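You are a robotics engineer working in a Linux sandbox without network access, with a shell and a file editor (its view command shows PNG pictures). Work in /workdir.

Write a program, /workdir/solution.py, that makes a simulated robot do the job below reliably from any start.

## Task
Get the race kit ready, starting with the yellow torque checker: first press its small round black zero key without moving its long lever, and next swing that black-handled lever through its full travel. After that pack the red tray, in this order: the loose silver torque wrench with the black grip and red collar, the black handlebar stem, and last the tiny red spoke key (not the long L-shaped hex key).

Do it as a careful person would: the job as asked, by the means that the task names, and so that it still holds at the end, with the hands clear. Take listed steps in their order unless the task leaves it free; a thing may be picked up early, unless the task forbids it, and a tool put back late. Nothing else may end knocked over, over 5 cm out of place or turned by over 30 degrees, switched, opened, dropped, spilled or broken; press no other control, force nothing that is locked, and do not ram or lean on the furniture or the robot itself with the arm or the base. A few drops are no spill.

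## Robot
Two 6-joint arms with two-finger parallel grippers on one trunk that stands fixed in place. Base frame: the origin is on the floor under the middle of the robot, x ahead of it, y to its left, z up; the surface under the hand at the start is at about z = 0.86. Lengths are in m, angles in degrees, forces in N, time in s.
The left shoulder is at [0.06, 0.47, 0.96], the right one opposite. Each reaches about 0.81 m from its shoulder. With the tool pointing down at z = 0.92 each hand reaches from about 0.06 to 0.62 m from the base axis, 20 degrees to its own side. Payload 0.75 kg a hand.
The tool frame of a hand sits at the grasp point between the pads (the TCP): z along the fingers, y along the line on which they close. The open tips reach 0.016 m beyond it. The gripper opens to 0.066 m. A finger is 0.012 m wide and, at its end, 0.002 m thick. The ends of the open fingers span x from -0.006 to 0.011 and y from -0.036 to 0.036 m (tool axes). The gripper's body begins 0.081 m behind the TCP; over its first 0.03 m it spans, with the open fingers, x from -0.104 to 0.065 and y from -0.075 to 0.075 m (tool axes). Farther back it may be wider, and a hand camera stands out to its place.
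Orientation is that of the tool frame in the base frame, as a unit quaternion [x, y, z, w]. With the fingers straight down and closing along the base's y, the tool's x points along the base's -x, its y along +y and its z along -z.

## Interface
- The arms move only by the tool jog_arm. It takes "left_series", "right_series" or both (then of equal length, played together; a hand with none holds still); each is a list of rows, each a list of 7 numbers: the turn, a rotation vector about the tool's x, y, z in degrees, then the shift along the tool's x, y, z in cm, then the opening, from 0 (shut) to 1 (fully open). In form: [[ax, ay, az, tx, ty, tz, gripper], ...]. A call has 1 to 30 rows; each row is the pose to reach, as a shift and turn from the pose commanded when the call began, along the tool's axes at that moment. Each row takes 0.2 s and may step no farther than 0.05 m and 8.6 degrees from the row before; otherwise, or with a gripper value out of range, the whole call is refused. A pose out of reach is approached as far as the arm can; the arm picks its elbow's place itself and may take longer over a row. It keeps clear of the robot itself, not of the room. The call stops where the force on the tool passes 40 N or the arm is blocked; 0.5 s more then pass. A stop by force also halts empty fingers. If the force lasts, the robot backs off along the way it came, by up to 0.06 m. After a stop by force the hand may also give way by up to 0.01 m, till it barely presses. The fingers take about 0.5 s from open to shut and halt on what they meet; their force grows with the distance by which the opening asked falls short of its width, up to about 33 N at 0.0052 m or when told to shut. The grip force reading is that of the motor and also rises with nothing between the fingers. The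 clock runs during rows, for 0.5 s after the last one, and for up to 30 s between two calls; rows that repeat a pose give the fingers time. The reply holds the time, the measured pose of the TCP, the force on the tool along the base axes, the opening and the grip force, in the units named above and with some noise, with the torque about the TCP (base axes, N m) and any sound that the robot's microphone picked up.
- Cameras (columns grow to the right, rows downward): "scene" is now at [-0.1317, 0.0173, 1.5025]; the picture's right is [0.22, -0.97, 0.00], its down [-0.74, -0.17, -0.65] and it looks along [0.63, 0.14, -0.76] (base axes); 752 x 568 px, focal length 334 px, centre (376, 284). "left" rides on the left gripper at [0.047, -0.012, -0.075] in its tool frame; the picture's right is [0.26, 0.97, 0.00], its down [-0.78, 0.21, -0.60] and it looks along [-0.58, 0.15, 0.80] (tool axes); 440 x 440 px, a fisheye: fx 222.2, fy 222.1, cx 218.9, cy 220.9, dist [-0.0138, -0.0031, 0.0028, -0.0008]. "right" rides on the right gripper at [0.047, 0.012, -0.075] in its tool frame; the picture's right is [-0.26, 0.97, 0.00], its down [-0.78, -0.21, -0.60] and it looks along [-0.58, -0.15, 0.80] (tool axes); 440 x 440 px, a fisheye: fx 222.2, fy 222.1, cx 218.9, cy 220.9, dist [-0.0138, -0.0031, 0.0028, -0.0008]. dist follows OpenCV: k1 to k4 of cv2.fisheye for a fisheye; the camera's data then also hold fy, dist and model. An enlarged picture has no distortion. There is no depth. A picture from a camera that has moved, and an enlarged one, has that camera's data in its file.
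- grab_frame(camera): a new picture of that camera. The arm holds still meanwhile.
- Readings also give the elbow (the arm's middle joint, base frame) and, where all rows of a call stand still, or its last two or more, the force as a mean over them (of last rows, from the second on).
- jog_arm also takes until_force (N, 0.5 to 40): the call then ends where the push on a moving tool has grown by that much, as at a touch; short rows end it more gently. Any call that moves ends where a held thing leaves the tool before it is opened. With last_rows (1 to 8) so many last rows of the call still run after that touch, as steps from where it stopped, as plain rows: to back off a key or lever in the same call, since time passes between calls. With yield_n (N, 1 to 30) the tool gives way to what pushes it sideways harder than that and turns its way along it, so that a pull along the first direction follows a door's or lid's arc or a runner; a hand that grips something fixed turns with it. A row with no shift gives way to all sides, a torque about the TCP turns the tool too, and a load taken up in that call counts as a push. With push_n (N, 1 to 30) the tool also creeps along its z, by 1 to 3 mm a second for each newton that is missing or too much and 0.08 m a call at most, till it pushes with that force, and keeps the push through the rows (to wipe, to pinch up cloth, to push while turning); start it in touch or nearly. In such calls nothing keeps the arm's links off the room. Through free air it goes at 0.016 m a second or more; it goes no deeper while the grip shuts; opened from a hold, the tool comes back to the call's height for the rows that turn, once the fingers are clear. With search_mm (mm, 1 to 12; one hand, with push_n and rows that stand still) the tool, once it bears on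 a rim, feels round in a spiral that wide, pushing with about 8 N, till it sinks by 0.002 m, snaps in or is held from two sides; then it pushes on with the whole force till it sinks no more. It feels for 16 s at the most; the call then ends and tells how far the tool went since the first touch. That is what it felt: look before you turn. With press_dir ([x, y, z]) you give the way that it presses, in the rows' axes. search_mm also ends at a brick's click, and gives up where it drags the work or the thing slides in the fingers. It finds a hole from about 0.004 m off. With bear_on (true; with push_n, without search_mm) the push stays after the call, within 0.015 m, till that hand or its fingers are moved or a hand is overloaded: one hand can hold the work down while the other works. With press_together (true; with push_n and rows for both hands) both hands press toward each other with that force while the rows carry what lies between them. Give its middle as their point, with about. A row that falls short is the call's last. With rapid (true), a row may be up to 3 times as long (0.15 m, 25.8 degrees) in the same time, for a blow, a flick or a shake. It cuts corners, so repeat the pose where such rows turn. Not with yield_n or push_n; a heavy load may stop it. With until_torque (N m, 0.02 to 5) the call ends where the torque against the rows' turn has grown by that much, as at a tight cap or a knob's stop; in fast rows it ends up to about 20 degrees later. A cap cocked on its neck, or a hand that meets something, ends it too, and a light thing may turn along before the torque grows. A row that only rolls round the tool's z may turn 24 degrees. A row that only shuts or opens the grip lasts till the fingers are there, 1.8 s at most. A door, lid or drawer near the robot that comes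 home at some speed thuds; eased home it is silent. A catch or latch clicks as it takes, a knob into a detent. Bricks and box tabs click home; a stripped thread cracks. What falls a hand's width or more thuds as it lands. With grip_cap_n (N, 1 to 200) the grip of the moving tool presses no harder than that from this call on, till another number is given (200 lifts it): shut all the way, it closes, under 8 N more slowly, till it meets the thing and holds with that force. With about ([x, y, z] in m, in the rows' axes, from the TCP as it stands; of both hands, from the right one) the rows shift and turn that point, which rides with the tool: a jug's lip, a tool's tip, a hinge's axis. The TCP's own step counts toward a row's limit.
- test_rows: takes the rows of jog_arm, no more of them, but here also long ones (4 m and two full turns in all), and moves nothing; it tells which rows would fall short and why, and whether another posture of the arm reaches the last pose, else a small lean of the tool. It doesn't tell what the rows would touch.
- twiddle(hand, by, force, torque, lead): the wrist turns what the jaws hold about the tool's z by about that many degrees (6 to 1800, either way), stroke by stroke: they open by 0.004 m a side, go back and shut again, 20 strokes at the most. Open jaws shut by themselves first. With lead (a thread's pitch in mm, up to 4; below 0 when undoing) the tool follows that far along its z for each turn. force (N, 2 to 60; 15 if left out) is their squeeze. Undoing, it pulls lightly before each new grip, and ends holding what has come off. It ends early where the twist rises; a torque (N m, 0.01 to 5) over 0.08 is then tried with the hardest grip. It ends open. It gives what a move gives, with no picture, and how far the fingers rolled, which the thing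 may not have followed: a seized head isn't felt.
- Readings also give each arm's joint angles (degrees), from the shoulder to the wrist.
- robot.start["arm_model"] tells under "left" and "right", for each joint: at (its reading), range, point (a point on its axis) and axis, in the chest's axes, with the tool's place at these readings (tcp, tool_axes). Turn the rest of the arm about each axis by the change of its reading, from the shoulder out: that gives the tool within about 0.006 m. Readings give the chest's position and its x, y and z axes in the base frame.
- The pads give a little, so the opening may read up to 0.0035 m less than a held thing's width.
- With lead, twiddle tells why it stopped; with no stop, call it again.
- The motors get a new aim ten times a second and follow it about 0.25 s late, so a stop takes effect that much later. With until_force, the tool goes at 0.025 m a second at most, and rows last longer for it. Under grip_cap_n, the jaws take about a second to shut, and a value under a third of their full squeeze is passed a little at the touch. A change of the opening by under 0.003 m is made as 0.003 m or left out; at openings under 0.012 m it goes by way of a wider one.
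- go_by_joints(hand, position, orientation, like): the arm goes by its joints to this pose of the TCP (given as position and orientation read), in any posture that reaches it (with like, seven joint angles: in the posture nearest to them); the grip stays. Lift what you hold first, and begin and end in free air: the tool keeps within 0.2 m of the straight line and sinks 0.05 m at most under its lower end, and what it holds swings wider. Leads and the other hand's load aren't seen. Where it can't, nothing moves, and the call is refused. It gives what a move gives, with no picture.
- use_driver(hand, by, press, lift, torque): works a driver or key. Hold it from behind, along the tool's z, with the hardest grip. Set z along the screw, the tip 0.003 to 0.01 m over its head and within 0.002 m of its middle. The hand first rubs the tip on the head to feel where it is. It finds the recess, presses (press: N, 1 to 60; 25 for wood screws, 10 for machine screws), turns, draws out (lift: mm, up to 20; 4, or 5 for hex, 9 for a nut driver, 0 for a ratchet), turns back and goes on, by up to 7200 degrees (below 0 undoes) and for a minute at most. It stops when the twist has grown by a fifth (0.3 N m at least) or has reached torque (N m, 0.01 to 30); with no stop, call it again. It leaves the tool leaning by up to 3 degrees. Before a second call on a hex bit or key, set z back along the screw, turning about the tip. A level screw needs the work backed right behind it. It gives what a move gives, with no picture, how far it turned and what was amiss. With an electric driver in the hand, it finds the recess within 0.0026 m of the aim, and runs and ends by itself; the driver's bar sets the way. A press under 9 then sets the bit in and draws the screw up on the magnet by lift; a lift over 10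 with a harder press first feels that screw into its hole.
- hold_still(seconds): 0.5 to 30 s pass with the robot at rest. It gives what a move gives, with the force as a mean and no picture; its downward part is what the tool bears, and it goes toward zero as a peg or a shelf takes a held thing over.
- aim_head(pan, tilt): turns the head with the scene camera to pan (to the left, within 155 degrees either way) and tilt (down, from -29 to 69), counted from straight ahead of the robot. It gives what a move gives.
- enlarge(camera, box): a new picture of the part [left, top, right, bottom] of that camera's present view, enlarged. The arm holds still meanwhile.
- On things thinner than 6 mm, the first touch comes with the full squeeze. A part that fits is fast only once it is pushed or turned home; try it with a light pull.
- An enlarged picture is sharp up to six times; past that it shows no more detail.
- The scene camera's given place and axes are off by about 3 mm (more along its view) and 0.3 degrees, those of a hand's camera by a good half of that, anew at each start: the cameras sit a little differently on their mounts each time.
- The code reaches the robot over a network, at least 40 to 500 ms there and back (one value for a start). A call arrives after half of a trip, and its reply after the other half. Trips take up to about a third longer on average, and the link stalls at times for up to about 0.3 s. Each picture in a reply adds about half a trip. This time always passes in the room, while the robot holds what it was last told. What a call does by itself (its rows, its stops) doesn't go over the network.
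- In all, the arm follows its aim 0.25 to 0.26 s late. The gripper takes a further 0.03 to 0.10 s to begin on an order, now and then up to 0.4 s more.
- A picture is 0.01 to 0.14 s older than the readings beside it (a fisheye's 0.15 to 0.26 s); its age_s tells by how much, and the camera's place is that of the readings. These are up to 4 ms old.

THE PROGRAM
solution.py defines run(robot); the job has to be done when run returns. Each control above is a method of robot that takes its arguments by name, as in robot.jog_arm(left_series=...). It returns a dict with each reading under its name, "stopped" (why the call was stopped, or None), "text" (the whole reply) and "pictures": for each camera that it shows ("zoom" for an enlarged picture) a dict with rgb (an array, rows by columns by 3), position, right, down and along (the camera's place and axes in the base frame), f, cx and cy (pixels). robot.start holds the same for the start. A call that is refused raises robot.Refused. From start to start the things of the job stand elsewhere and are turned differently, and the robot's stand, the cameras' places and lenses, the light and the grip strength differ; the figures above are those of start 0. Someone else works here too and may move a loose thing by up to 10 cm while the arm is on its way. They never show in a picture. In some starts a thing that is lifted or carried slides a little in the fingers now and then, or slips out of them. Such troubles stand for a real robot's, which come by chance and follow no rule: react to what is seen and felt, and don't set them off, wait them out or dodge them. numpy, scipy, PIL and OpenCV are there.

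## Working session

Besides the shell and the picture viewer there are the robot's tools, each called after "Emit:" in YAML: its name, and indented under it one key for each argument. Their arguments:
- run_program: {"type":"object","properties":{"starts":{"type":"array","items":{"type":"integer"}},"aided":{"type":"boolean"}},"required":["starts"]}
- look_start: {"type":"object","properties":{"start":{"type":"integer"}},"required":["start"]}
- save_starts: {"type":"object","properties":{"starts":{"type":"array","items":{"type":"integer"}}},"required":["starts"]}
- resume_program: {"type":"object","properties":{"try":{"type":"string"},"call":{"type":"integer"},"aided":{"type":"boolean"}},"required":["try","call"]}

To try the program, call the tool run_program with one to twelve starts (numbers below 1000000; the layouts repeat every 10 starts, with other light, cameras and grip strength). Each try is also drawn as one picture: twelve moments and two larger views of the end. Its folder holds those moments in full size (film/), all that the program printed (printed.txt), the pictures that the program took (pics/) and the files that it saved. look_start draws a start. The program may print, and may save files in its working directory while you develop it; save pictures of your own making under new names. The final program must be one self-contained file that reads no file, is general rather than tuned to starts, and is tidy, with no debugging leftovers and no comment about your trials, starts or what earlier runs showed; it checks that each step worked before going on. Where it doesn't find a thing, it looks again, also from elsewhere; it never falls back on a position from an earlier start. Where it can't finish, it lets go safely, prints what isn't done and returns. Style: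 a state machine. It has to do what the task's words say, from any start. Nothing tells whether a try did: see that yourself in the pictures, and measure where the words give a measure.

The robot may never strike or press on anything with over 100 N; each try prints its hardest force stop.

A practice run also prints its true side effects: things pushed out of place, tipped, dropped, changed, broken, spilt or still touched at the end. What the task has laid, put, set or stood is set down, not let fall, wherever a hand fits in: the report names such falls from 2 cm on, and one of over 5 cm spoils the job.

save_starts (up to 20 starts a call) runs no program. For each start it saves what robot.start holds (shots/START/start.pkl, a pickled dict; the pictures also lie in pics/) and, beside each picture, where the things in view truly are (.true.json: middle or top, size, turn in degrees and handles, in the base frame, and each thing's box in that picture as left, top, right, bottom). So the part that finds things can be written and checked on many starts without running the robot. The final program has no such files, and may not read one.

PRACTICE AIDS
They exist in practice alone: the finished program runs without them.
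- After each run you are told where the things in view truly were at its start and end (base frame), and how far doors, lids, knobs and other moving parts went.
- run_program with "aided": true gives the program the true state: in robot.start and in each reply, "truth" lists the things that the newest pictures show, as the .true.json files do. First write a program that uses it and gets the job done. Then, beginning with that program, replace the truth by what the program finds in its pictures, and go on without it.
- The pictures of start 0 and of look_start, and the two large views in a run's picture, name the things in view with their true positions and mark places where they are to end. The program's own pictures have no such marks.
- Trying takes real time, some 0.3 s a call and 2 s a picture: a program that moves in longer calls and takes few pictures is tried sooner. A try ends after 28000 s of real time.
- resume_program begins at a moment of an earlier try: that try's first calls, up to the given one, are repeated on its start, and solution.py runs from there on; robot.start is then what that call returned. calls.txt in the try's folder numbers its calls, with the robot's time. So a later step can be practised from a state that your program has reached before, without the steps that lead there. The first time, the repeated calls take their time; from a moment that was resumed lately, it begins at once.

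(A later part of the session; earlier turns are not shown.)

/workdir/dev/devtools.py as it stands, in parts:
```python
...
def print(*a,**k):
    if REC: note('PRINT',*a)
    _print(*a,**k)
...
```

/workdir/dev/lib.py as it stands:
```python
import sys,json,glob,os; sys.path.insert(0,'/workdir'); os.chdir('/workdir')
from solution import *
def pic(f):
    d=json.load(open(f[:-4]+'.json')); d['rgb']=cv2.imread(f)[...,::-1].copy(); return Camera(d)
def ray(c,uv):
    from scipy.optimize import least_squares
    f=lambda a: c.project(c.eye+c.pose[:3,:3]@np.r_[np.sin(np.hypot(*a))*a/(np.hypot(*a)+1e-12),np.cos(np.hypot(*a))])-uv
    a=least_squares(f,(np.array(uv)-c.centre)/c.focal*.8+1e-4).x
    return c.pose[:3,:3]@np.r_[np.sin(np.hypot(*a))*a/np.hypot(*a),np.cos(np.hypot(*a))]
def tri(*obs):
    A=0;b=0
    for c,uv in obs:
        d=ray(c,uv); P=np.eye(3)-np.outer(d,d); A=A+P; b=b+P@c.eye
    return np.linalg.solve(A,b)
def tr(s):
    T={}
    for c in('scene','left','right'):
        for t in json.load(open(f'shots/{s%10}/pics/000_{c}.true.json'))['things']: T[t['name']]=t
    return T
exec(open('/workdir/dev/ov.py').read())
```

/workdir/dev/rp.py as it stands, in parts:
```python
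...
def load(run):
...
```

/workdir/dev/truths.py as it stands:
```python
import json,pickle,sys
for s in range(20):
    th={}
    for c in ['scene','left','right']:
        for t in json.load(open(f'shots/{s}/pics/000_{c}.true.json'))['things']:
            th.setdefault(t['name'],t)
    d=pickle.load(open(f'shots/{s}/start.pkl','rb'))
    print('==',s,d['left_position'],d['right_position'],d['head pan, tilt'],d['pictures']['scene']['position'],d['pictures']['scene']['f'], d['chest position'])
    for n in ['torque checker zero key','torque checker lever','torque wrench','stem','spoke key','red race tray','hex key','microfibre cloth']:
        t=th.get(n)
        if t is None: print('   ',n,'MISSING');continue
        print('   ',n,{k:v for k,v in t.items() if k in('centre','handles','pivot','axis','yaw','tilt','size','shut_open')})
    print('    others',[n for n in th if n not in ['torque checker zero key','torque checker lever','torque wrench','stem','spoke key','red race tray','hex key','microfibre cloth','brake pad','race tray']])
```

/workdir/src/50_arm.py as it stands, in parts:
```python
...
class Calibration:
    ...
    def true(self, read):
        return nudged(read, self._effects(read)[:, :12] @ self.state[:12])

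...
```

```bash
cd /workdir && python3 - <<'E'
import json
for t in json.load(open('shots/2/pics/000_scene.true.json'))['things']:
    if t['name'] in('stem','spoke key','torque wrench','red race tray','race tray'): print(t)
E
grep -h "grasp/grip\|PLAN\|goal" runs/009_start2[05]/log.txt runs/008_start4/log.txt| cut -c1-200; cat dev/p1.py; python3 dev/truths.py
```

```text
{'name': 'torque wrench', 'centre': [0.332, -0.183, 0.876], 'size': [0.258, 0.031, 0.031], 'yaw': -83.0, 'tilt': 0, 'foot_top_z': [0.86, 0.892], 'box': [374, 364, 467, 395]}
{'name': 'race tray', 'top': [0.41, 0.2, 0.864], 'size': [0.27, 0.19], 'yaw': 0.0}
{'name': 'stem', 'centre': [0.585, 0.059, 0.88], 'size': [0.149, 0.044, 0.04], 'yaw': 0.0, 'tilt': 0, 'foot_top_z': [0.86, 0.9], 'box': [325, 301, 340, 341]}
{'name': 'spoke key', 'centre': [0.518, -0.169, 0.866], 'size': [0.038, 0.028, 0.012], 'yaw': -57.0, 'tilt': 0, 'foot_top_z': [0.86, 0.872], 'box': [397, 326, 410, 338]}
{'name': 'red race tray', 'centre': [0.41, 0.2, 0.885], 'size': [0.3, 0.22, 0.05], 'yaw': 0.0, 'tilt': 0, 'foot_top_z': [0.86, 0.91], 'box': [217, 320, 323, 429]}
#82 PLAN wrench right relay cost 5.4 tilt0 roll0 open 46 spare 161/136 -> 130/106 room 45 goal [265. -60.] 90 tcp [2. 0. 19.]
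#100 t186 grasp/grip r n4 pos [387.6 -196. 880.2] lag [-1.5 -1.1 -3.1] F [-3.2 -1.9 0.2] gap 15.4 spare 165 {'lever': 0.1}
#104 goal (array([265., -60.]), '90') held [1.3 -0. 18.6] true in hand [-1.7 5.2 3.5]
#108 goal (array([265., -60.]), '90') held [2.6 0. 19.3] true in hand [3.8 5.3 5.]
#126 PLAN wrench left tray cost 1.9 tilt12 roll0 open 46 spare 64/43 -> 244/212 room 45 goal [364. 251.] 177 tcp [0. -0. 23.]
#145 t257 grasp/grip l n4 pos [263.7 -63.8 888.1] lag [0.5 0.9 -6.5] F [-3.8 9.3 -0.1] gap 15.4 spare 58 {'lever': 0.1}
#149 goal (array([364., 251.]), '177') held [8.4 0. 22.1] true in hand [3.6 -3.8 11.1]
#153 goal (array([364., 251.]), '177') held [9.2 0. 23.2] true in hand [9.4 -2.7 10.7]
#171 PLAN stem left tray cost 8.1 tilt25 roll8 open 43 spare 23/25 -> 203/177 room 7 goal [413. 187.] -180 tcp [8. -0. 23.]
#190 PLAN stem left tray cost 8.2 tilt25 roll-8 open 43 spare 20/22 -> 201/174 room 7 goal [413. 187.] -180 tcp [4. -0. 25.]
#208 t362 grasp/grip l n4 pos [569.8 127.5 884.2] lag [-1.7 0.8 -14.5] F [17.7 -9.2 0.7] gap 32.5 spare 22 {'lever': 0.1}
#212 goal (array([413., 187.]), '-180') held [5.8 -0. 23.2] true in hand [-4.7 -5.7 7.7]
#216 goal (array([413., 187.]), '-180') held [5. -0. 22.2] true in hand [3.2 -3.6 4.]
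#234 PLAN spoke key left tray cost 5.8 tilt24 roll0 open 60 spare 42/23 -> 191/165 room 6 goal [269. 155.] -75 tcp [-1. 4. 24.]
#253 t432 grasp/grip l n4 pos [398. -59.5 885.9] lag [-1.5 0.6 -6.4] F [3.6 -5.9 -0.1] gap 37.4 spare 39 {'lever': 0.1}
#257 goal (array([269., 155.]), '-75') held [5.8 0. 23.6] true in hand [4.5 -4.3 17.6]
#261 goal (array([269., 155.]), '-75') held [5.8 0. 23.6] true in hand [0.5 0.9 20.4]
#77 PLAN wrench right relay cost 6.0 tilt0 roll0 open 46 spare 219/189 -> 156/130 room 45 goal [265. -90.] -90 tcp [-2. 0. 19.]
#95 t172 grasp/grip r n4 pos [375.8 -279.9 880.3] lag [-1.2 -0.8 -2.] F [-0.8 0.2 0.7] gap 13.5 spare 223 {'lever': 0.1}
#99 goal (array([265., -90.]), '-90') held [1.6 0. 18.2] true in hand [6.8 3.4 3.9]
#103 goal (array([265., -90.]), '-90') held [2.2 -0. 19.7] true in hand [1.3 4.1 4.1]
#121 PLAN wrench left tray cost 2.3 tilt16 roll0 open 46 spare 49/29 -> 204/176 room 45 goal [382. 209.] -92 tcp [-1. 0. 24.]
#138 t237 grasp/grip l n4 pos [265.1 -91.9 885.1] lag [0.8 2.9 -15.2] F [4. -12.6 1.6] gap 15.2 spare 47 {'lever': 0.1}
#142 goal (array([382., 209.]), '-92') held [7.4 0. 22.9] true in hand [5.1 -4.8 7.6]
#146 goal (array([382., 209.]), '-92') held [6.5 0. 20.9] true in hand [5.3 -6.5 9.]
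#165 PLAN stem left tray cost 5.9 tilt28 roll-20 open 43 spare 52/33 -> 271/237 room 9 goal [318. 255.] -103 tcp [3. 0. 29.]
#182 t304 grasp/grip l n4 pos [549.1 61.8 887.4] lag [0.8 3.5 -13.4] F [19.1 -16. 3.3] gap 31.5 spare 55 {'lever': 0.1}
#186 goal (array([318., 255.]), '-103') held [10.3 0. 17.] true in hand [11.7 1. -3.2]
#190 goal (array([318., 255.]), '-103') held [11.6 -0. 17.5] true in hand [3.7 -6.1 -1.2]
#208 PLAN spoke key right tray cost 3.6 tilt36 roll0 open 60 spare 217/195 -> 59/43 room 17 goal [305. 142.] 167 tcp [-2. 10. 19.]
#226 t373 grasp/grip r n4 pos [381.4 -138.7 879.9] lag [-2.3 -0.9 -3.3] F [0.4 -0.3 0.1] gap 37.2 spare 220 {'lever': 0.1}
#230 goal (array([305., 142.]), '167') held [-3. -0. 22.8] true in hand [2.7 -6.5 16.3]
#234 goal (array([305., 142.]), '167') held [-3. -0. 22.8] true in hand [1.4 -6.5 17.3]
#77 PLAN wrench right relay cost 5.3 tilt0 roll0 open 46 spare 248/217 -> 127/103 room 45 goal [280. -60.] -90 tcp [2. 0. 19.]
#90 t165 grasp/grip r n4 pos [304.1 -237.4 880.5] lag [2.4 0.4 10.3] F [-3.1 -3.2 -0.3] gap 13.3 spare 254 STOP stopped in row 1 (right hand): the force on the tool passed its limit at 40 N (the readi
#109 PLAN wrench left tray cost 1.9 tilt12 roll0 open 46 spare 58/36 -> 244/213 room 45 goal [366. 258.] 3 tcp [-0. 0. 23.]
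#122 t223 grasp/grip l n4 pos [278.5 -61.7 879.9] lag [-0. 1.9 -10.9] F [4.6 -11.8 3.3] gap 15.2 spare 54 
#141 PLAN stem left tray cost 9.7 tilt21 roll20 open 49 spare 12/17 -> 96/73 room 10 goal [416. 233.] -150 tcp [15. 3. 28.]
#146 PLAN stem left tray cost 7.5 tilt20 roll12 open 58 spare 21/17 -> 109/86 room 5 goal [416. 233.] -150 tcp [14. 1. 26.]
#158 t286 grasp/grip l n4 pos [560.6 63.9 886.8] lag [2.3 1.8 -8.4] F [22.5 -18. 8.8] gap 32.0 spare 20 
#181 PLAN spoke key right relay cost 3.6 tilt8 roll0 open 60 spare 103/80 -> 84/62 room 13 goal [280. 15.] 90 tcp [0. 0. 21.]
#192 t346 grasp/grip r n4 pos [408.8 -102.6 880.7] lag [0.6 1.7 6.3] F [5.1 7.4 12.3] gap 26.9 spare 108 
#209 PLAN spoke key left tray cost 1.3 tilt20 roll0 open 60 spare 50/31 -> 251/220 room 45 goal [304. 152.] 45 tcp [-1. 3. 23.]
#220 t398 grasp/grip l n4 pos [305.9 -91.9 885.8] lag [-0.9 2.4 -7.] F [-7.5 15.9 0.3] gap 26.9 spare 51 
from lib import *
import pickle,time
class R: pass
def world(L):
    T=tr(L); r=R(); r.start=pickle.load(open(f'shots/{L}/start.pkl','rb')); arms=[Arm(r,h) for h in HANDS]
    pv=T['torque checker lever']['pivot']; P={CHECKER_AT_REST:lying(pv[0],pv[1],0)}
    for sh,n in((TRAY,'red race tray'),(WRENCH,'torque wrench'),(STEM,'stem'),(SPOKE_KEY,'spoke key')):
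        P[sh]=lying(*T[n]['centre'][:2],rad(T[n]['yaw']))
    return arms,P,T
def fake(P,T):
    g=R(); g.points=grid_points(); c=np.array(T['microfibre cloth']['centre']); pv=P[CHECKER_AT_REST][:3,3]
    g.cloth=(np.abs(g.points[...,:2]-c[:2])<.076).all(-1)
    g.bare=(g.points[...,0]>pv[0]-.325)&(g.points[...,0]<pv[0]+.1)&(np.abs(g.points[...,1]-pv[1]+.35)>.01)
    eye=np.array([-.128,0,1.505]); b=g.bare.astype(np.uint8)
    for sh,p in P.items():
        for part in sh.parts:
            rays=apply(p,part.corners)-eye; flat=eye+rays*(BENCH-eye[2])/rays[:,2:]
            cv2.fillConvexPoly(b,cv2.convexHull(np.stack(cells_of(flat)[::-1],-1).astype(np.int32)),0)
    g.bare=b>0; return g,eye
def ang(t):
    z=t[:3,2]; return 'tilt%.0f roll%.0f'%(np.degrees(np.arccos(-z[2])),np.degrees(np.arcsin(t[2,1])))
if __name__=='__main__':
  for L in map(int,sys.argv[1:]):
    arms,P,T=world(L)
    for i,item in enumerate(ITEMS):
        for k in range(3):
            t0=time.time(); g,eye=fake(P,T); sp=Space([(s,p) for s,p in P.items() if s is not item.shape],g,eye)
            pl=plan_move(item,P[item.shape],arms,sp,[])
            if pl is None: print(L,item.shape.name,'NO PLAN'); break
            a=pl.arm; put=pl.goal@pl.grip
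            print(L,item.shape.name[-6:],a.hand[0],'relay' if pl.relay else 'tray ','cost %.1f'%pl.cost,ang(pl.tool),'open %.0f'%(pl.opening*1e3),'spare %.0f/%.0f -> %.0f/%.0f'%tuple(1e3*a.linkage.spare(x) for x in(pl.tool,shifted(pl.tool,pl.way_out),put,shifted(put,HOVER*UP))),
              'room %.0f -> %.0f'%(1e3*sp.swept(pl.tool,Gripper(pl.opening).outline,pl.way_in),1e3*sp.swept(put,Gripper(item.release).outline,HOVER*UP)),'goal',(pl.goal[:2,3]*1e3).round(),'%.0f'%np.degrees(heading(pl.goal)),'out',(pl.way_out[:2]*1e3).round(),'tcp',(pl.grip[:3,3]*1e3).round(),'%.1fs'%(time.time()-t0))
            P[item.shape]=pl.goal
            if not pl.relay: break
== 0 [0.3009, 0.4703, 1.1671] [0.2689, -0.109, 1.1713] [12.9, 49.8] [-0.1317  0.0173  1.5025] 333.5 [-0.0, -0.0001, 0.9601]
    torque checker zero key {'centre': [0.48, -0.078, 0.925], 'handles': [[0.48, -0.078, 0.93]], 'axis': [0.0, 0.0, -1.0], 'shut_open': [0.0, 0.004]}
    torque checker lever {'centre': [0.535, -0.168, 0.945], 'handles': [[0.535, -0.24, 0.946]], 'axis': [0.0, 0.0, -1.0], 'pivot': [0.535, -0.04, 0.922], 'shut_open': [0.0, 30.0]}
    torque wrench {'centre': [0.384, -0.199, 0.875], 'size': [0.258, 0.031, 0.031], 'yaw': 151.0, 'tilt': 0}
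    stem {'centre': [0.561, 0.118, 0.88], 'size': [0.149, 0.044, 0.04], 'yaw': 102.0, 'tilt': 0}
    spoke key {'centre': [0.394, -0.062, 0.867], 'size': [0.038, 0.028, 0.012], 'yaw': -134.0, 'tilt': 3}
    red race tray {'centre': [0.36, 0.2, 0.885], 'size': [0.3, 0.22, 0.05], 'yaw': 0.0, 'tilt': 0}
    hex key {'centre': [0.571, 0.315, 0.869], 'size': [0.15, 0.084, 0.018], 'yaw': -80.0, 'tilt': 0}
    microfibre cloth {'centre': [0.308, -0.043, 0.861]}
    others []
== 1 [0.2691, 0.1095, 1.172] [0.2587, -0.1312, 1.1719] [-6.9, 53.7] [-0.134  -0.0088  1.4973] 336.2 [-0.0002, -0.0, 0.9602]
    torque checker zero key {'centre': [0.48, -0.078, 0.925], 'handles': [[0.48, -0.078, 0.93]], 'axis': [0.0, 0.0, -1.0], 'shut_open': [0.0, 0.004]}
    torque checker lever {'centre': [0.535, -0.168, 0.945], 'handles': [[0.535, -0.24, 0.946]], 'axis': [0.0, 0.0, -1.0], 'pivot': [0.535, -0.04, 0.922], 'shut_open': [0.0, 30.0]}
    torque wrench {'centre': [0.327, -0.153, 0.876], 'size': [0.258, 0.031, 0.031], 'yaw': 102.0, 'tilt': 0}
    stem {'centre': [0.535, 0.059, 0.88], 'size': [0.149, 0.044, 0.04], 'yaw': 0.0, 'tilt': 0}
    spoke key {'centre': [0.405, -0.187, 0.866], 'size': [0.038, 0.028, 0.012], 'yaw': 45.0, 'tilt': 0}
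    red race tray {'centre': [0.36, 0.2, 0.885], 'size': [0.3, 0.22, 0.05], 'yaw': 0.0, 'tilt': 0}
    hex key MISSING
    microfibre cloth {'centre': [0.308, -0.043, 0.861]}
    others []
== 2 [0.2647, 0.1197, 1.172] [0.2987, -0.1906, 1.1716] [-6.3, 35.7] [-0.1199 -0.0095  1.5228] 280.7 [0.0001, -0.0002, 0.96]
    torque checker zero key {'centre': [0.53, -0.078, 0.925], 'handles': [[0.53, -0.078, 0.93]], 'axis': [0.0, 0.0, -1.0], 'shut_open': [0.0, 0.004]}
    torque checker lever {'centre': [0.585, -0.168, 0.945], 'handles': [[0.585, -0.24, 0.946]], 'axis': [0.0, 0.0, -1.0], 'pivot': [0.585, -0.04, 0.922], 'shut_open': [0.0, 30.0]}
    torque wrench {'centre': [0.332, -0.183, 0.876], 'size': [0.258, 0.031, 0.031], 'yaw': -83.0, 'tilt': 0}
    stem {'centre': [0.585, 0.059, 0.88], 'size': [0.149, 0.044, 0.04], 'yaw': 0.0, 'tilt': 0}
    spoke key {'centre': [0.518, -0.169, 0.866], 'size': [0.038, 0.028, 0.012], 'yaw': -57.0, 'tilt': 0}
    red race tray {'centre': [0.41, 0.2, 0.885], 'size': [0.3, 0.22, 0.05], 'yaw': 0.0, 'tilt': 0}
    hex key MISSING
    microfibre cloth {'centre': [0.358, -0.043, 0.861]}
    others []
== 3 [0.3007, 0.4703, 1.1688] [0.2563, -0.1371, 1.1721] [-5.7, 42.5] [-0.1242 -0.0083  1.5126] 380.2 [-0.0, -0.0002, 0.9601]
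    torque checker zero key {'centre': [0.48, -0.078, 0.925], 'handles': [[0.48, -0.078, 0.93]], 'axis': [0.0, 0.0, -1.0], 'shut_open': [0.0, 0.004]}
    torque checker lever {'centre': [0.535, -0.168, 0.945], 'handles': [[0.535, -0.24, 0.946]], 'axis': [0.0, 0.0, -1.0], 'pivot': [0.535, -0.04, 0.922], 'shut_open': [0.0, 30.0]}
    torque wrench {'centre': [0.284, -0.177, 0.876], 'size': [0.258, 0.031, 0.031], 'yaw': 108.0, 'tilt': 1}
    stem {'centre': [0.535, 0.059, 0.88], 'size': [0.149, 0.044, 0.04], 'yaw': 0.0, 'tilt': 0}
    spoke key {'centre': [0.472, -0.147, 0.866], 'size': [0.038, 0.028, 0.012], 'yaw': -94.0, 'tilt': 0}
    red race tray {'centre': [0.36, 0.2, 0.885], 'size': [0.3, 0.22, 0.05], 'yaw': 0.0, 'tilt': 0}
    hex key {'centre': [0.571, 0.315, 0.869], 'size': [0.15, 0.084, 0.018], 'yaw': -80.0, 'tilt': 0}
    microfibre cloth {'centre': [0.308, -0.043, 0.861]}
    others []
== 4 [0.3006, 0.47, 1.1667] [0.2654, -0.117, 1.1711] [-9.1, 48.8] [-0.1299 -0.0123  1.5037] 365.0 [0.0003, 0.0001, 0.96]
    torque checker zero key {'centre': [0.48, -0.078, 0.925], 'handles': [[0.48, -0.078, 0.93]], 'axis': [0.0, 0.0, -1.0], 'shut_open': [0.0, 0.004]}
    torque checker lever {'centre': [0.535, -0.168, 0.945], 'handles': [[0.535, -0.24, 0.946]], 'axis': [0.0, 0.0, -1.0], 'pivot': [0.535, -0.04, 0.922], 'shut_open': [0.0, 30.0]}
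    torque wrench {'centre': [0.3, -0.241, 0.876], 'size': [0.258, 0.031, 0.031], 'yaw': 90.0, 'tilt': 0}
    stem {'centre': [0.535, 0.059, 0.88], 'size': [0.149, 0.044, 0.04], 'yaw': 0.0, 'tilt': 0}
    spoke key {'centre': [0.4, -0.1, 0.867], 'size': [0.038, 0.028, 0.012], 'yaw': 0.0, 'tilt': 2}
    red race tray {'centre': [0.36, 0.2, 0.885], 'size': [0.3, 0.22, 0.05], 'yaw': 0.0, 'tilt': 0}
    hex key {'centre': [0.571, 0.315, 0.869], 'size': [0.15, 0.084, 0.018], 'yaw': -80.0, 'tilt': 0}
    microfibre cloth {'centre': [0.308, -0.043, 0.861]}
    others []
== 5 [0.3004, 0.4703, 1.167] [0.2657, -0.1164, 1.1711] [-10.2, 50.2] [-0.1314 -0.0136  1.5019] 317.9 [0.0, -0.0001, 0.96]
    torque checker zero key {'centre': [0.48, -0.078, 0.925], 'handles': [[0.48, -0.078, 0.93]], 'axis': [0.0, 0.0, -1.0], 'shut_open': [0.0, 0.004]}
    torque checker lever {'centre': [0.535, -0.168, 0.945], 'handles': [[0.535, -0.24, 0.946]], 'axis': [0.0, 0.0, -1.0], 'pivot': [0.535, -0.04, 0.922], 'shut_open': [0.0, 30.0]}
    torque wrench {'centre': [0.368, -0.279, 0.875], 'size': [0.258, 0.031, 0.031], 'yaw': -160.0, 'tilt': 0}
    stem {'centre': [0.535, 0.059, 0.88], 'size': [0.149, 0.044, 0.04], 'yaw': 0.0, 'tilt': 0}
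    spoke key {'centre': [0.373, -0.127, 0.867], 'size': [0.038, 0.028, 0.012], 'yaw': 168.0, 'tilt': 3}
    red race tray {'centre': [0.328, 0.208, 0.885], 'size': [0.3, 0.22, 0.05], 'yaw': 91.0, 'tilt': 0}
    hex key {'centre': [0.571, 0.315, 0.869], 'size': [0.15, 0.084, 0.018], 'yaw': -80.0, 'tilt': 0}
    microfibre cloth {'centre': [0.308, -0.043, 0.861]}
    others []
== 6 [0.3001, 0.47, 1.1708] [0.2542, -0.141, 1.1722] [-5.4, 46.2] [-0.127  -0.0075  1.5074] 292.0 [0.0001, 0.0, 0.9601]
    torque checker zero key {'centre': [0.48, -0.078, 0.925], 'handles': [[0.48, -0.078, 0.93]], 'axis': [0.0, 0.0, -1.0], 'shut_open': [0.0, 0.004]}
    torque checker lever {'centre': [0.535, -0.168, 0.945], 'handles': [[0.535, -0.24, 0.946]], 'axis': [0.0, 0.0, -1.0], 'pivot': [0.535, -0.04, 0.922], 'shut_open': [0.0, 30.0]}
    torque wrench {'centre': [0.375, -0.178, 0.875], 'size': [0.258, 0.031, 0.031], 'yaw': -173.0, 'tilt': 0}
    stem {'centre': [0.535, 0.059, 0.88], 'size': [0.149, 0.044, 0.04], 'yaw': 0.0, 'tilt': 0}
    spoke key {'centre': [0.397, 0.005, 0.867], 'size': [0.038, 0.028, 0.012], 'yaw': -125.0, 'tilt': 2}
    red race tray {'centre': [0.36, 0.2, 0.885], 'size': [0.3, 0.22, 0.05], 'yaw': 0.0, 'tilt': 0}
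    hex key {'centre': [0.571, 0.315, 0.869], 'size': [0.15, 0.084, 0.018], 'yaw': -80.0, 'tilt': 0}
    microfibre cloth {'centre': [0.308, -0.043, 0.861]}
    others []
== 7 [0.2741, 0.0978, 1.1709] [0.2628, -0.1235, 1.1713] [1.4, 56.2] [-0.1362  0.0018  1.494 ] 287.0 [0.0, -0.0001, 0.96]
    torque checker zero key {'centre': [0.48, -0.078, 0.925], 'handles': [[0.48, -0.078, 0.93]], 'axis': [0.0, 0.0, -1.0], 'shut_open': [0.0, 0.004]}
    torque checker lever {'centre': [0.535, -0.168, 0.945], 'handles': [[0.535, -0.24, 0.946]], 'axis': [0.0, 0.0, -1.0], 'pivot': [0.535, -0.04, 0.922], 'shut_open': [0.0, 30.0]}
    torque wrench {'centre': [0.39, -0.259, 0.875], 'size': [0.258, 0.031, 0.031], 'yaw': -176.0, 'tilt': 0}
    stem {'centre': [0.535, 0.059, 0.88], 'size': [0.149, 0.044, 0.04], 'yaw': 0.0, 'tilt': 0}
    spoke key {'centre': [0.412, -0.194, 0.866], 'size': [0.038, 0.028, 0.012], 'yaw': 28.0, 'tilt': 0}
    red race tray {'centre': [0.36, 0.2, 0.885], 'size': [0.3, 0.22, 0.05], 'yaw': 0.0, 'tilt': 0}
    hex key MISSING
    microfibre cloth {'centre': [0.308, -0.043, 0.861]}
    others []
== 8 [0.3006, 0.4699, 1.1686] [0.2788, -0.218, 1.1725] [2.7, 52.6] [-0.1325  0.0036  1.4988] 288.6 [-0.0001, 0.0, 0.96]
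    torque checker zero key {'centre': [0.53, -0.128, 0.925], 'handles': [[0.53, -0.128, 0.93]], 'axis': [0.0, 0.0, -1.0], 'shut_open': [0.0, 0.004]}
    torque checker lever {'centre': [0.585, -0.218, 0.945], 'handles': [[0.585, -0.29, 0.946]], 'axis': [0.0, 0.0, -1.0], 'pivot': [0.585, -0.09, 0.922], 'shut_open': [0.0, 30.0]}
    torque wrench {'centre': [0.342, -0.248, 0.876], 'size': [0.258, 0.031, 0.031], 'yaw': 100.0, 'tilt': 0}
    stem {'centre': [0.595, 0.059, 0.88], 'size': [0.149, 0.044, 0.04], 'yaw': 120.0, 'tilt': 0}
    spoke key {'centre': [0.532, -0.229, 0.866], 'size': [0.038, 0.028, 0.012], 'yaw': -40.0, 'tilt': 0}
    red race tray {'centre': [0.382, 0.146, 0.885], 'size': [0.3, 0.22, 0.05], 'yaw': 92.0, 'tilt': 0}
    hex key MISSING
    microfibre cloth {'centre': [0.358, -0.093, 0.861]}
    others []
== 9 [0.2685, 0.1099, 1.1719] [0.3082, -0.1752, 1.1717] [5.8, 46.7] [-0.1274  0.0081  1.5067] 353.2 [0.0002, -0.0, 0.96]
    torque checker zero key {'centre': [0.48, -0.078, 0.925], 'handles': [[0.48, -0.078, 0.93]], 'axis': [0.0, 0.0, -1.0], 'shut_open': [0.0, 0.004]}
    torque checker lever {'centre': [0.535, -0.168, 0.945], 'handles': [[0.535, -0.24, 0.946]], 'axis': [0.0, 0.0, -1.0], 'pivot': [0.535, -0.04, 0.922], 'shut_open': [0.0, 30.0]}
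    torque wrench {'centre': [0.375, -0.237, 0.876], 'size': [0.258, 0.031, 0.031], 'yaw': 105.0, 'tilt': 0}
    stem {'centre': [0.526, 0.077, 0.88], 'size': [0.149, 0.044, 0.04], 'yaw': 176.0, 'tilt': 0}
    spoke key {'centre': [0.453, -0.142, 0.866], 'size': [0.038, 0.028, 0.012], 'yaw': -95.0, 'tilt': 0}
    red race tray {'centre': [0.347, 0.241, 0.885], 'size': [0.3, 0.22, 0.05], 'yaw': 4.0, 'tilt': 0}
    hex key MISSING
    microfibre cloth {'centre': [0.308, -0.043, 0.861]}
    others []
== 10 [0.2648, 0.118, 1.1714] [0.2632, -0.1221, 1.1716] [10.5, 49.4] [-0.1308  0.0141  1.5029] 362.7 [-0.0, -0.0001, 0.9602]
    torque checker zero key {'centre': [0.48, -0.078, 0.925], 'handles': [[0.48, -0.078, 0.93]], 'axis': [0.0, 0.0, -1.0], 'shut_open': [0.0, 0.004]}
    torque checker lever {'centre': [0.535, -0.168, 0.945], 'handles': [[0.535, -0.24, 0.946]], 'axis': [0.0, 0.0, -1.0], 'pivot': [0.535, -0.04, 0.922], 'shut_open': [0.0, 30.0]}
    torque wrench {'centre': [0.384, -0.199, 0.875], 'size': [0.258, 0.031, 0.031], 'yaw': 151.0, 'tilt': 0}
    stem {'centre': [0.561, 0.118, 0.88], 'size': [0.149, 0.044, 0.04], 'yaw': 102.0, 'tilt': 0}
    spoke key {'centre': [0.394, -0.062, 0.867], 'size': [0.038, 0.028, 0.012], 'yaw': -134.0, 'tilt': 3}
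    red race tray {'centre': [0.36, 0.2, 0.885], 'size': [0.3, 0.22, 0.05], 'yaw': 0.0, 'tilt': 0}
    hex key MISSING
    microfibre cloth {'centre': [0.308, -0.043, 0.861]}
    others []
== 11 [0.274, 0.097, 1.1717] [0.2546, -0.1383, 1.1721] [-5.1, 54.6] [-0.1348 -0.0064  1.4961] 332.1 [-0.0, 0.0, 0.9599]
    torque checker zero key {'centre': [0.48, -0.078, 0.925], 'handles': [[0.48, -0.078, 0.93]], 'axis': [0.0, 0.0, -1.0], 'shut_open': [0.0, 0.004]}
    torque checker lever {'centre': [0.535, -0.168, 0.945], 'handles': [[0.535, -0.24, 0.946]], 'axis': [0.0, 0.0, -1.0], 'pivot': [0.535, -0.04, 0.922], 'shut_open': [0.0, 30.0]}
    torque wrench {'centre': [0.327, -0.153, 0.876], 'size': [0.258, 0.031, 0.031], 'yaw': 102.0, 'tilt': 0}
    stem {'centre': [0.535, 0.059, 0.88], 'size': [0.149, 0.044, 0.04], 'yaw': 0.0, 'tilt': 0}
    spoke key {'centre': [0.405, -0.187, 0.866], 'size': [0.038, 0.028, 0.012], 'yaw': 45.0, 'tilt': 0}
    red race tray {'centre': [0.36, 0.2, 0.885], 'size': [0.3, 0.22, 0.05], 'yaw': 0.0, 'tilt': 0}
    hex key MISSING
    microfibre cloth {'centre': [0.308, -0.043, 0.861]}
    others []
== 12 [0.3007, 0.47, 1.17] [0.2648, -0.1187, 1.1712] [-2.0, 40.9] [-0.1227 -0.003   1.515 ] 296.1 [0.0, 0.0, 0.96]
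    torque checker zero key {'centre': [0.53, -0.078, 0.925], 'handles': [[0.53, -0.078, 0.93]], 'axis': [0.0, 0.0, -1.0], 'shut_open': [0.0, 0.004]}
    torque checker lever {'centre': [0.585, -0.168, 0.945], 'handles': [[0.585, -0.24, 0.946]], 'axis': [0.0, 0.0, -1.0], 'pivot': [0.585, -0.04, 0.922], 'shut_open': [0.0, 30.0]}
    torque wrench {'centre': [0.332, -0.183, 0.876], 'size': [0.258, 0.031, 0.031], 'yaw': -83.0, 'tilt': 0}
    stem {'centre': [0.585, 0.059, 0.88], 'size': [0.149, 0.044, 0.04], 'yaw': 0.0, 'tilt': 0}
    spoke key {'centre': [0.518, -0.169, 0.866], 'size': [0.038, 0.028, 0.012], 'yaw': -57.0, 'tilt': 0}
    red race tray {'centre': [0.41, 0.2, 0.885], 'size': [0.3, 0.22, 0.05], 'yaw': 0.0, 'tilt': 0}
    hex key {'centre': [0.621, 0.315, 0.869], 'size': [0.15, 0.084, 0.018], 'yaw': -80.0, 'tilt': 0}
    microfibre cloth {'centre': [0.358, -0.043, 0.861]}
    others []
== 13 [0.3007, 0.4703, 1.1689] [0.2647, -0.1194, 1.1715] [-10.0, 46.5] [-0.1281 -0.0139  1.507 ] 293.9 [-0.0, 0.0, 0.9599]
    torque checker zero key {'centre': [0.48, -0.078, 0.925], 'handles': [[0.48, -0.078, 0.93]], 'axis': [0.0, 0.0, -1.0], 'shut_open': [0.0, 0.004]}
    torque checker lever {'centre': [0.535, -0.168, 0.945], 'handles': [[0.535, -0.24, 0.946]], 'axis': [0.0, 0.0, -1.0], 'pivot': [0.535, -0.04, 0.922], 'shut_open': [0.0, 30.0]}
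    torque wrench {'centre': [0.284, -0.177, 0.876], 'size': [0.258, 0.031, 0.031], 'yaw': 108.0, 'tilt': 1}
    stem {'centre': [0.535, 0.059, 0.88], 'size': [0.149, 0.044, 0.04], 'yaw': 0.0, 'tilt': 0}
    spoke key {'centre': [0.472, -0.147, 0.866], 'size': [0.038, 0.028, 0.012], 'yaw': -94.0, 'tilt': 0}
    red race tray {'centre': [0.36, 0.2, 0.885], 'size': [0.3, 0.22, 0.05], 'yaw': 0.0, 'tilt': 0}
    hex key {'centre': [0.571, 0.315, 0.869], 'size': [0.15, 0.084, 0.018], 'yaw': -80.0, 'tilt': 0}
    microfibre cloth {'centre': [0.308, -0.043, 0.861]}
    others []
== 14 [0.2753, 0.0917, 1.1707] [0.2689, -0.1095, 1.1715] [-5.3, 48.0] [-0.1285 -0.0073  1.5049] 340.9 [-0.0001, 0.0001, 0.9598]
    torque checker zero key {'centre': [0.48, -0.078, 0.925], 'handles': [[0.48, -0.078, 0.93]], 'axis': [0.0, 0.0, -1.0], 'shut_open': [0.0, 0.004]}
    torque checker lever {'centre': [0.535, -0.168, 0.945], 'handles': [[0.535, -0.24, 0.946]], 'axis': [0.0, 0.0, -1.0], 'pivot': [0.535, -0.04, 0.922], 'shut_open': [0.0, 30.0]}
    torque wrench {'centre': [0.3, -0.241, 0.876], 'size': [0.258, 0.031, 0.031], 'yaw': 90.0, 'tilt': 0}
    stem {'centre': [0.535, 0.059, 0.88], 'size': [0.149, 0.044, 0.04], 'yaw': 0.0, 'tilt': 0}
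    spoke key {'centre': [0.4, -0.1, 0.867], 'size': [0.038, 0.028, 0.012], 'yaw': 0.0, 'tilt': 2}
    red race tray {'centre': [0.36, 0.2, 0.885], 'size': [0.3, 0.22, 0.05], 'yaw': 0.0, 'tilt': 0}
    hex key MISSING
    microfibre cloth {'centre': [0.308, -0.043, 0.861]}
    others []
== 15 [0.3005, 0.4703, 1.1676] [0.2613, -0.127, 1.1711] [2.3, 43.9] [-0.1249  0.0033  1.5105] 345.2 [0.0001, -0.0002, 0.9599]
    torque checker zero key {'centre': [0.48, -0.078, 0.925], 'handles': [[0.48, -0.078, 0.93]], 'axis': [0.0, 0.0, -1.0], 'shut_open': [0.0, 0.004]}
    torque checker lever {'centre': [0.535, -0.168, 0.945], 'handles': [[0.535, -0.24, 0.946]], 'axis': [0.0, 0.0, -1.0], 'pivot': [0.535, -0.04, 0.922], 'shut_open': [0.0, 30.0]}
    torque wrench {'centre': [0.368, -0.279, 0.875], 'size': [0.258, 0.031, 0.031], 'yaw': -160.0, 'tilt': 0}
    stem {'centre': [0.535, 0.059, 0.88], 'size': [0.149, 0.044, 0.04], 'yaw': 0.0, 'tilt': 0}
    spoke key {'centre': [0.373, -0.127, 0.867], 'size': [0.038, 0.028, 0.012], 'yaw': 168.0, 'tilt': 3}
    red race tray {'centre': [0.328, 0.208, 0.885], 'size': [0.3, 0.22, 0.05], 'yaw': 91.0, 'tilt': 0}
    hex key {'centre': [0.571, 0.315, 0.869], 'size': [0.15, 0.084, 0.018], 'yaw': -80.0, 'tilt': 0}
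    microfibre cloth {'centre': [0.308, -0.043, 0.861]}
    others []
== 16 [0.3003, 0.4696, 1.1701] [0.2526, -0.143, 1.172] [11.2, 41.6] [-0.1247  0.0162  1.5139] 324.4 [-0.0001, -0.0, 0.9599]
    torque checker zero key {'centre': [0.48, -0.078, 0.925], 'handles': [[0.48, -0.078, 0.93]], 'axis': [0.0, 0.0, -1.0], 'shut_open': [0.0, 0.004]}
    torque checker lever {'centre': [0.535, -0.168, 0.945], 'handles': [[0.535, -0.24, 0.946]], 'axis': [0.0, 0.0, -1.0], 'pivot': [0.535, -0.04, 0.922], 'shut_open': [0.0, 30.0]}
    torque wrench {'centre': [0.375, -0.178, 0.875], 'size': [0.258, 0.031, 0.031], 'yaw': -173.0, 'tilt': 0}
    stem {'centre': [0.535, 0.059, 0.88], 'size': [0.149, 0.044, 0.04], 'yaw': 0.0, 'tilt': 0}
    spoke key {'centre': [0.397, 0.005, 0.867], 'size': [0.038, 0.028, 0.012], 'yaw': -125.0, 'tilt': 2}
    red race tray {'centre': [0.36, 0.2, 0.885], 'size': [0.3, 0.22, 0.05], 'yaw': 0.0, 'tilt': 0}
    hex key {'centre': [0.571, 0.315, 0.869], 'size': [0.15, 0.084, 0.018], 'yaw': -80.0, 'tilt': 0}
    microfibre cloth {'centre': [0.308, -0.043, 0.861]}
    others []
== 17 [0.3008, 0.4695, 1.1687] [0.3067, -0.1778, 1.1718] [-4.5, 52.4] [-0.1325 -0.0059  1.4989] 304.6 [-0.0001, -0.0001, 0.9602]
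    torque checker zero key {'centre': [0.48, -0.078, 0.925], 'handles': [[0.48, -0.078, 0.93]], 'axis': [0.0, 0.0, -1.0], 'shut_open': [0.0, 0.004]}
    torque checker lever {'centre': [0.535, -0.168, 0.945], 'handles': [[0.535, -0.24, 0.946]], 'axis': [0.0, 0.0, -1.0], 'pivot': [0.535, -0.04, 0.922], 'shut_open': [0.0, 30.0]}
    torque wrench {'centre': [0.39, -0.259, 0.875], 'size': [0.258, 0.031, 0.031], 'yaw': -176.0, 'tilt': 0}
    stem {'centre': [0.535, 0.059, 0.88], 'size': [0.149, 0.044, 0.04], 'yaw': 0.0, 'tilt': 0}
    spoke key {'centre': [0.412, -0.194, 0.866], 'size': [0.038, 0.028, 0.012], 'yaw': 28.0, 'tilt': 0}
    red race tray {'centre': [0.36, 0.2, 0.885], 'size': [0.3, 0.22, 0.05], 'yaw': 0.0, 'tilt': 0}
    hex key {'centre': [0.571, 0.315, 0.869], 'size': [0.15, 0.084, 0.018], 'yaw': -80.0, 'tilt': 0}
    microfibre cloth {'centre': [0.308, -0.043, 0.861]}
    others []
== 18 [0.3005, 0.4699, 1.1685] [0.2924, -0.2004, 1.1724] [0.0, 38.7] [-1.2120e-01 -1.0000e-04  1.5182e+00] 307.7 [-0.0001, -0.0, 0.9601]
    torque checker zero key {'centre': [0.53, -0.128, 0.925], 'handles': [[0.53, -0.128, 0.93]], 'axis': [0.0, 0.0, -1.0], 'shut_open': [0.0, 0.004]}
    torque checker lever {'centre': [0.585, -0.218, 0.945], 'handles': [[0.585, -0.29, 0.946]], 'axis': [0.0, 0.0, -1.0], 'pivot': [0.585, -0.09, 0.922], 'shut_open': [0.0, 30.0]}
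    torque wrench {'centre': [0.342, -0.248, 0.876], 'size': [0.258, 0.031, 0.031], 'yaw': 100.0, 'tilt': 0}
    stem {'centre': [0.595, 0.059, 0.88], 'size': [0.149, 0.044, 0.04], 'yaw': 120.0, 'tilt': 0}
    spoke key {'centre': [0.532, -0.229, 0.866], 'size': [0.038, 0.028, 0.012], 'yaw': -40.0, 'tilt': 0}
    red race tray {'centre': [0.382, 0.146, 0.885], 'size': [0.3, 0.22, 0.05], 'yaw': 92.0, 'tilt': 0}
    hex key MISSING
    microfibre cloth {'centre': [0.358, -0.093, 0.861]}
    others []
== 19 [0.3003, 0.4705, 1.1687] [0.2603, -0.1279, 1.1713] [-7.0, 40.6] [-0.1231 -0.0103  1.5153] 296.9 [-0.0001, -0.0, 0.9599]
    torque checker zero key {'centre': [0.48, -0.078, 0.925], 'handles': [[0.48, -0.078, 0.93]], 'axis': [0.0, 0.0, -1.0], 'shut_open': [0.0, 0.004]}
    torque checker lever {'centre': [0.535, -0.168, 0.945], 'handles': [[0.535, -0.24, 0.946]], 'axis': [0.0, 0.0, -1.0], 'pivot': [0.535, -0.04, 0.922], 'shut_open': [0.0, 30.0]}
    torque wrench {'centre': [0.375, -0.237, 0.876], 'size': [0.258, 0.031, 0.031], 'yaw': 105.0, 'tilt': 0}
    stem {'centre': [0.526, 0.077, 0.88], 'size': [0.149, 0.044, 0.04], 'yaw': 176.0, 'tilt': 0}
    spoke key {'centre': [0.453, -0.142, 0.866], 'size': [0.038, 0.028, 0.012], 'yaw': -95.0, 'tilt': 0}
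    red race tray {'centre': [0.347, 0.241, 0.885], 'size': [0.3, 0.22, 0.05], 'yaw': 4.0, 'tilt': 0}
    hex key {'centre': [0.571, 0.315, 0.869], 'size': [0.15, 0.084, 0.018], 'yaw': -80.0, 'tilt': 0}
    microfibre cloth {'centre': [0.308, -0.043, 0.861]}
    others []
```

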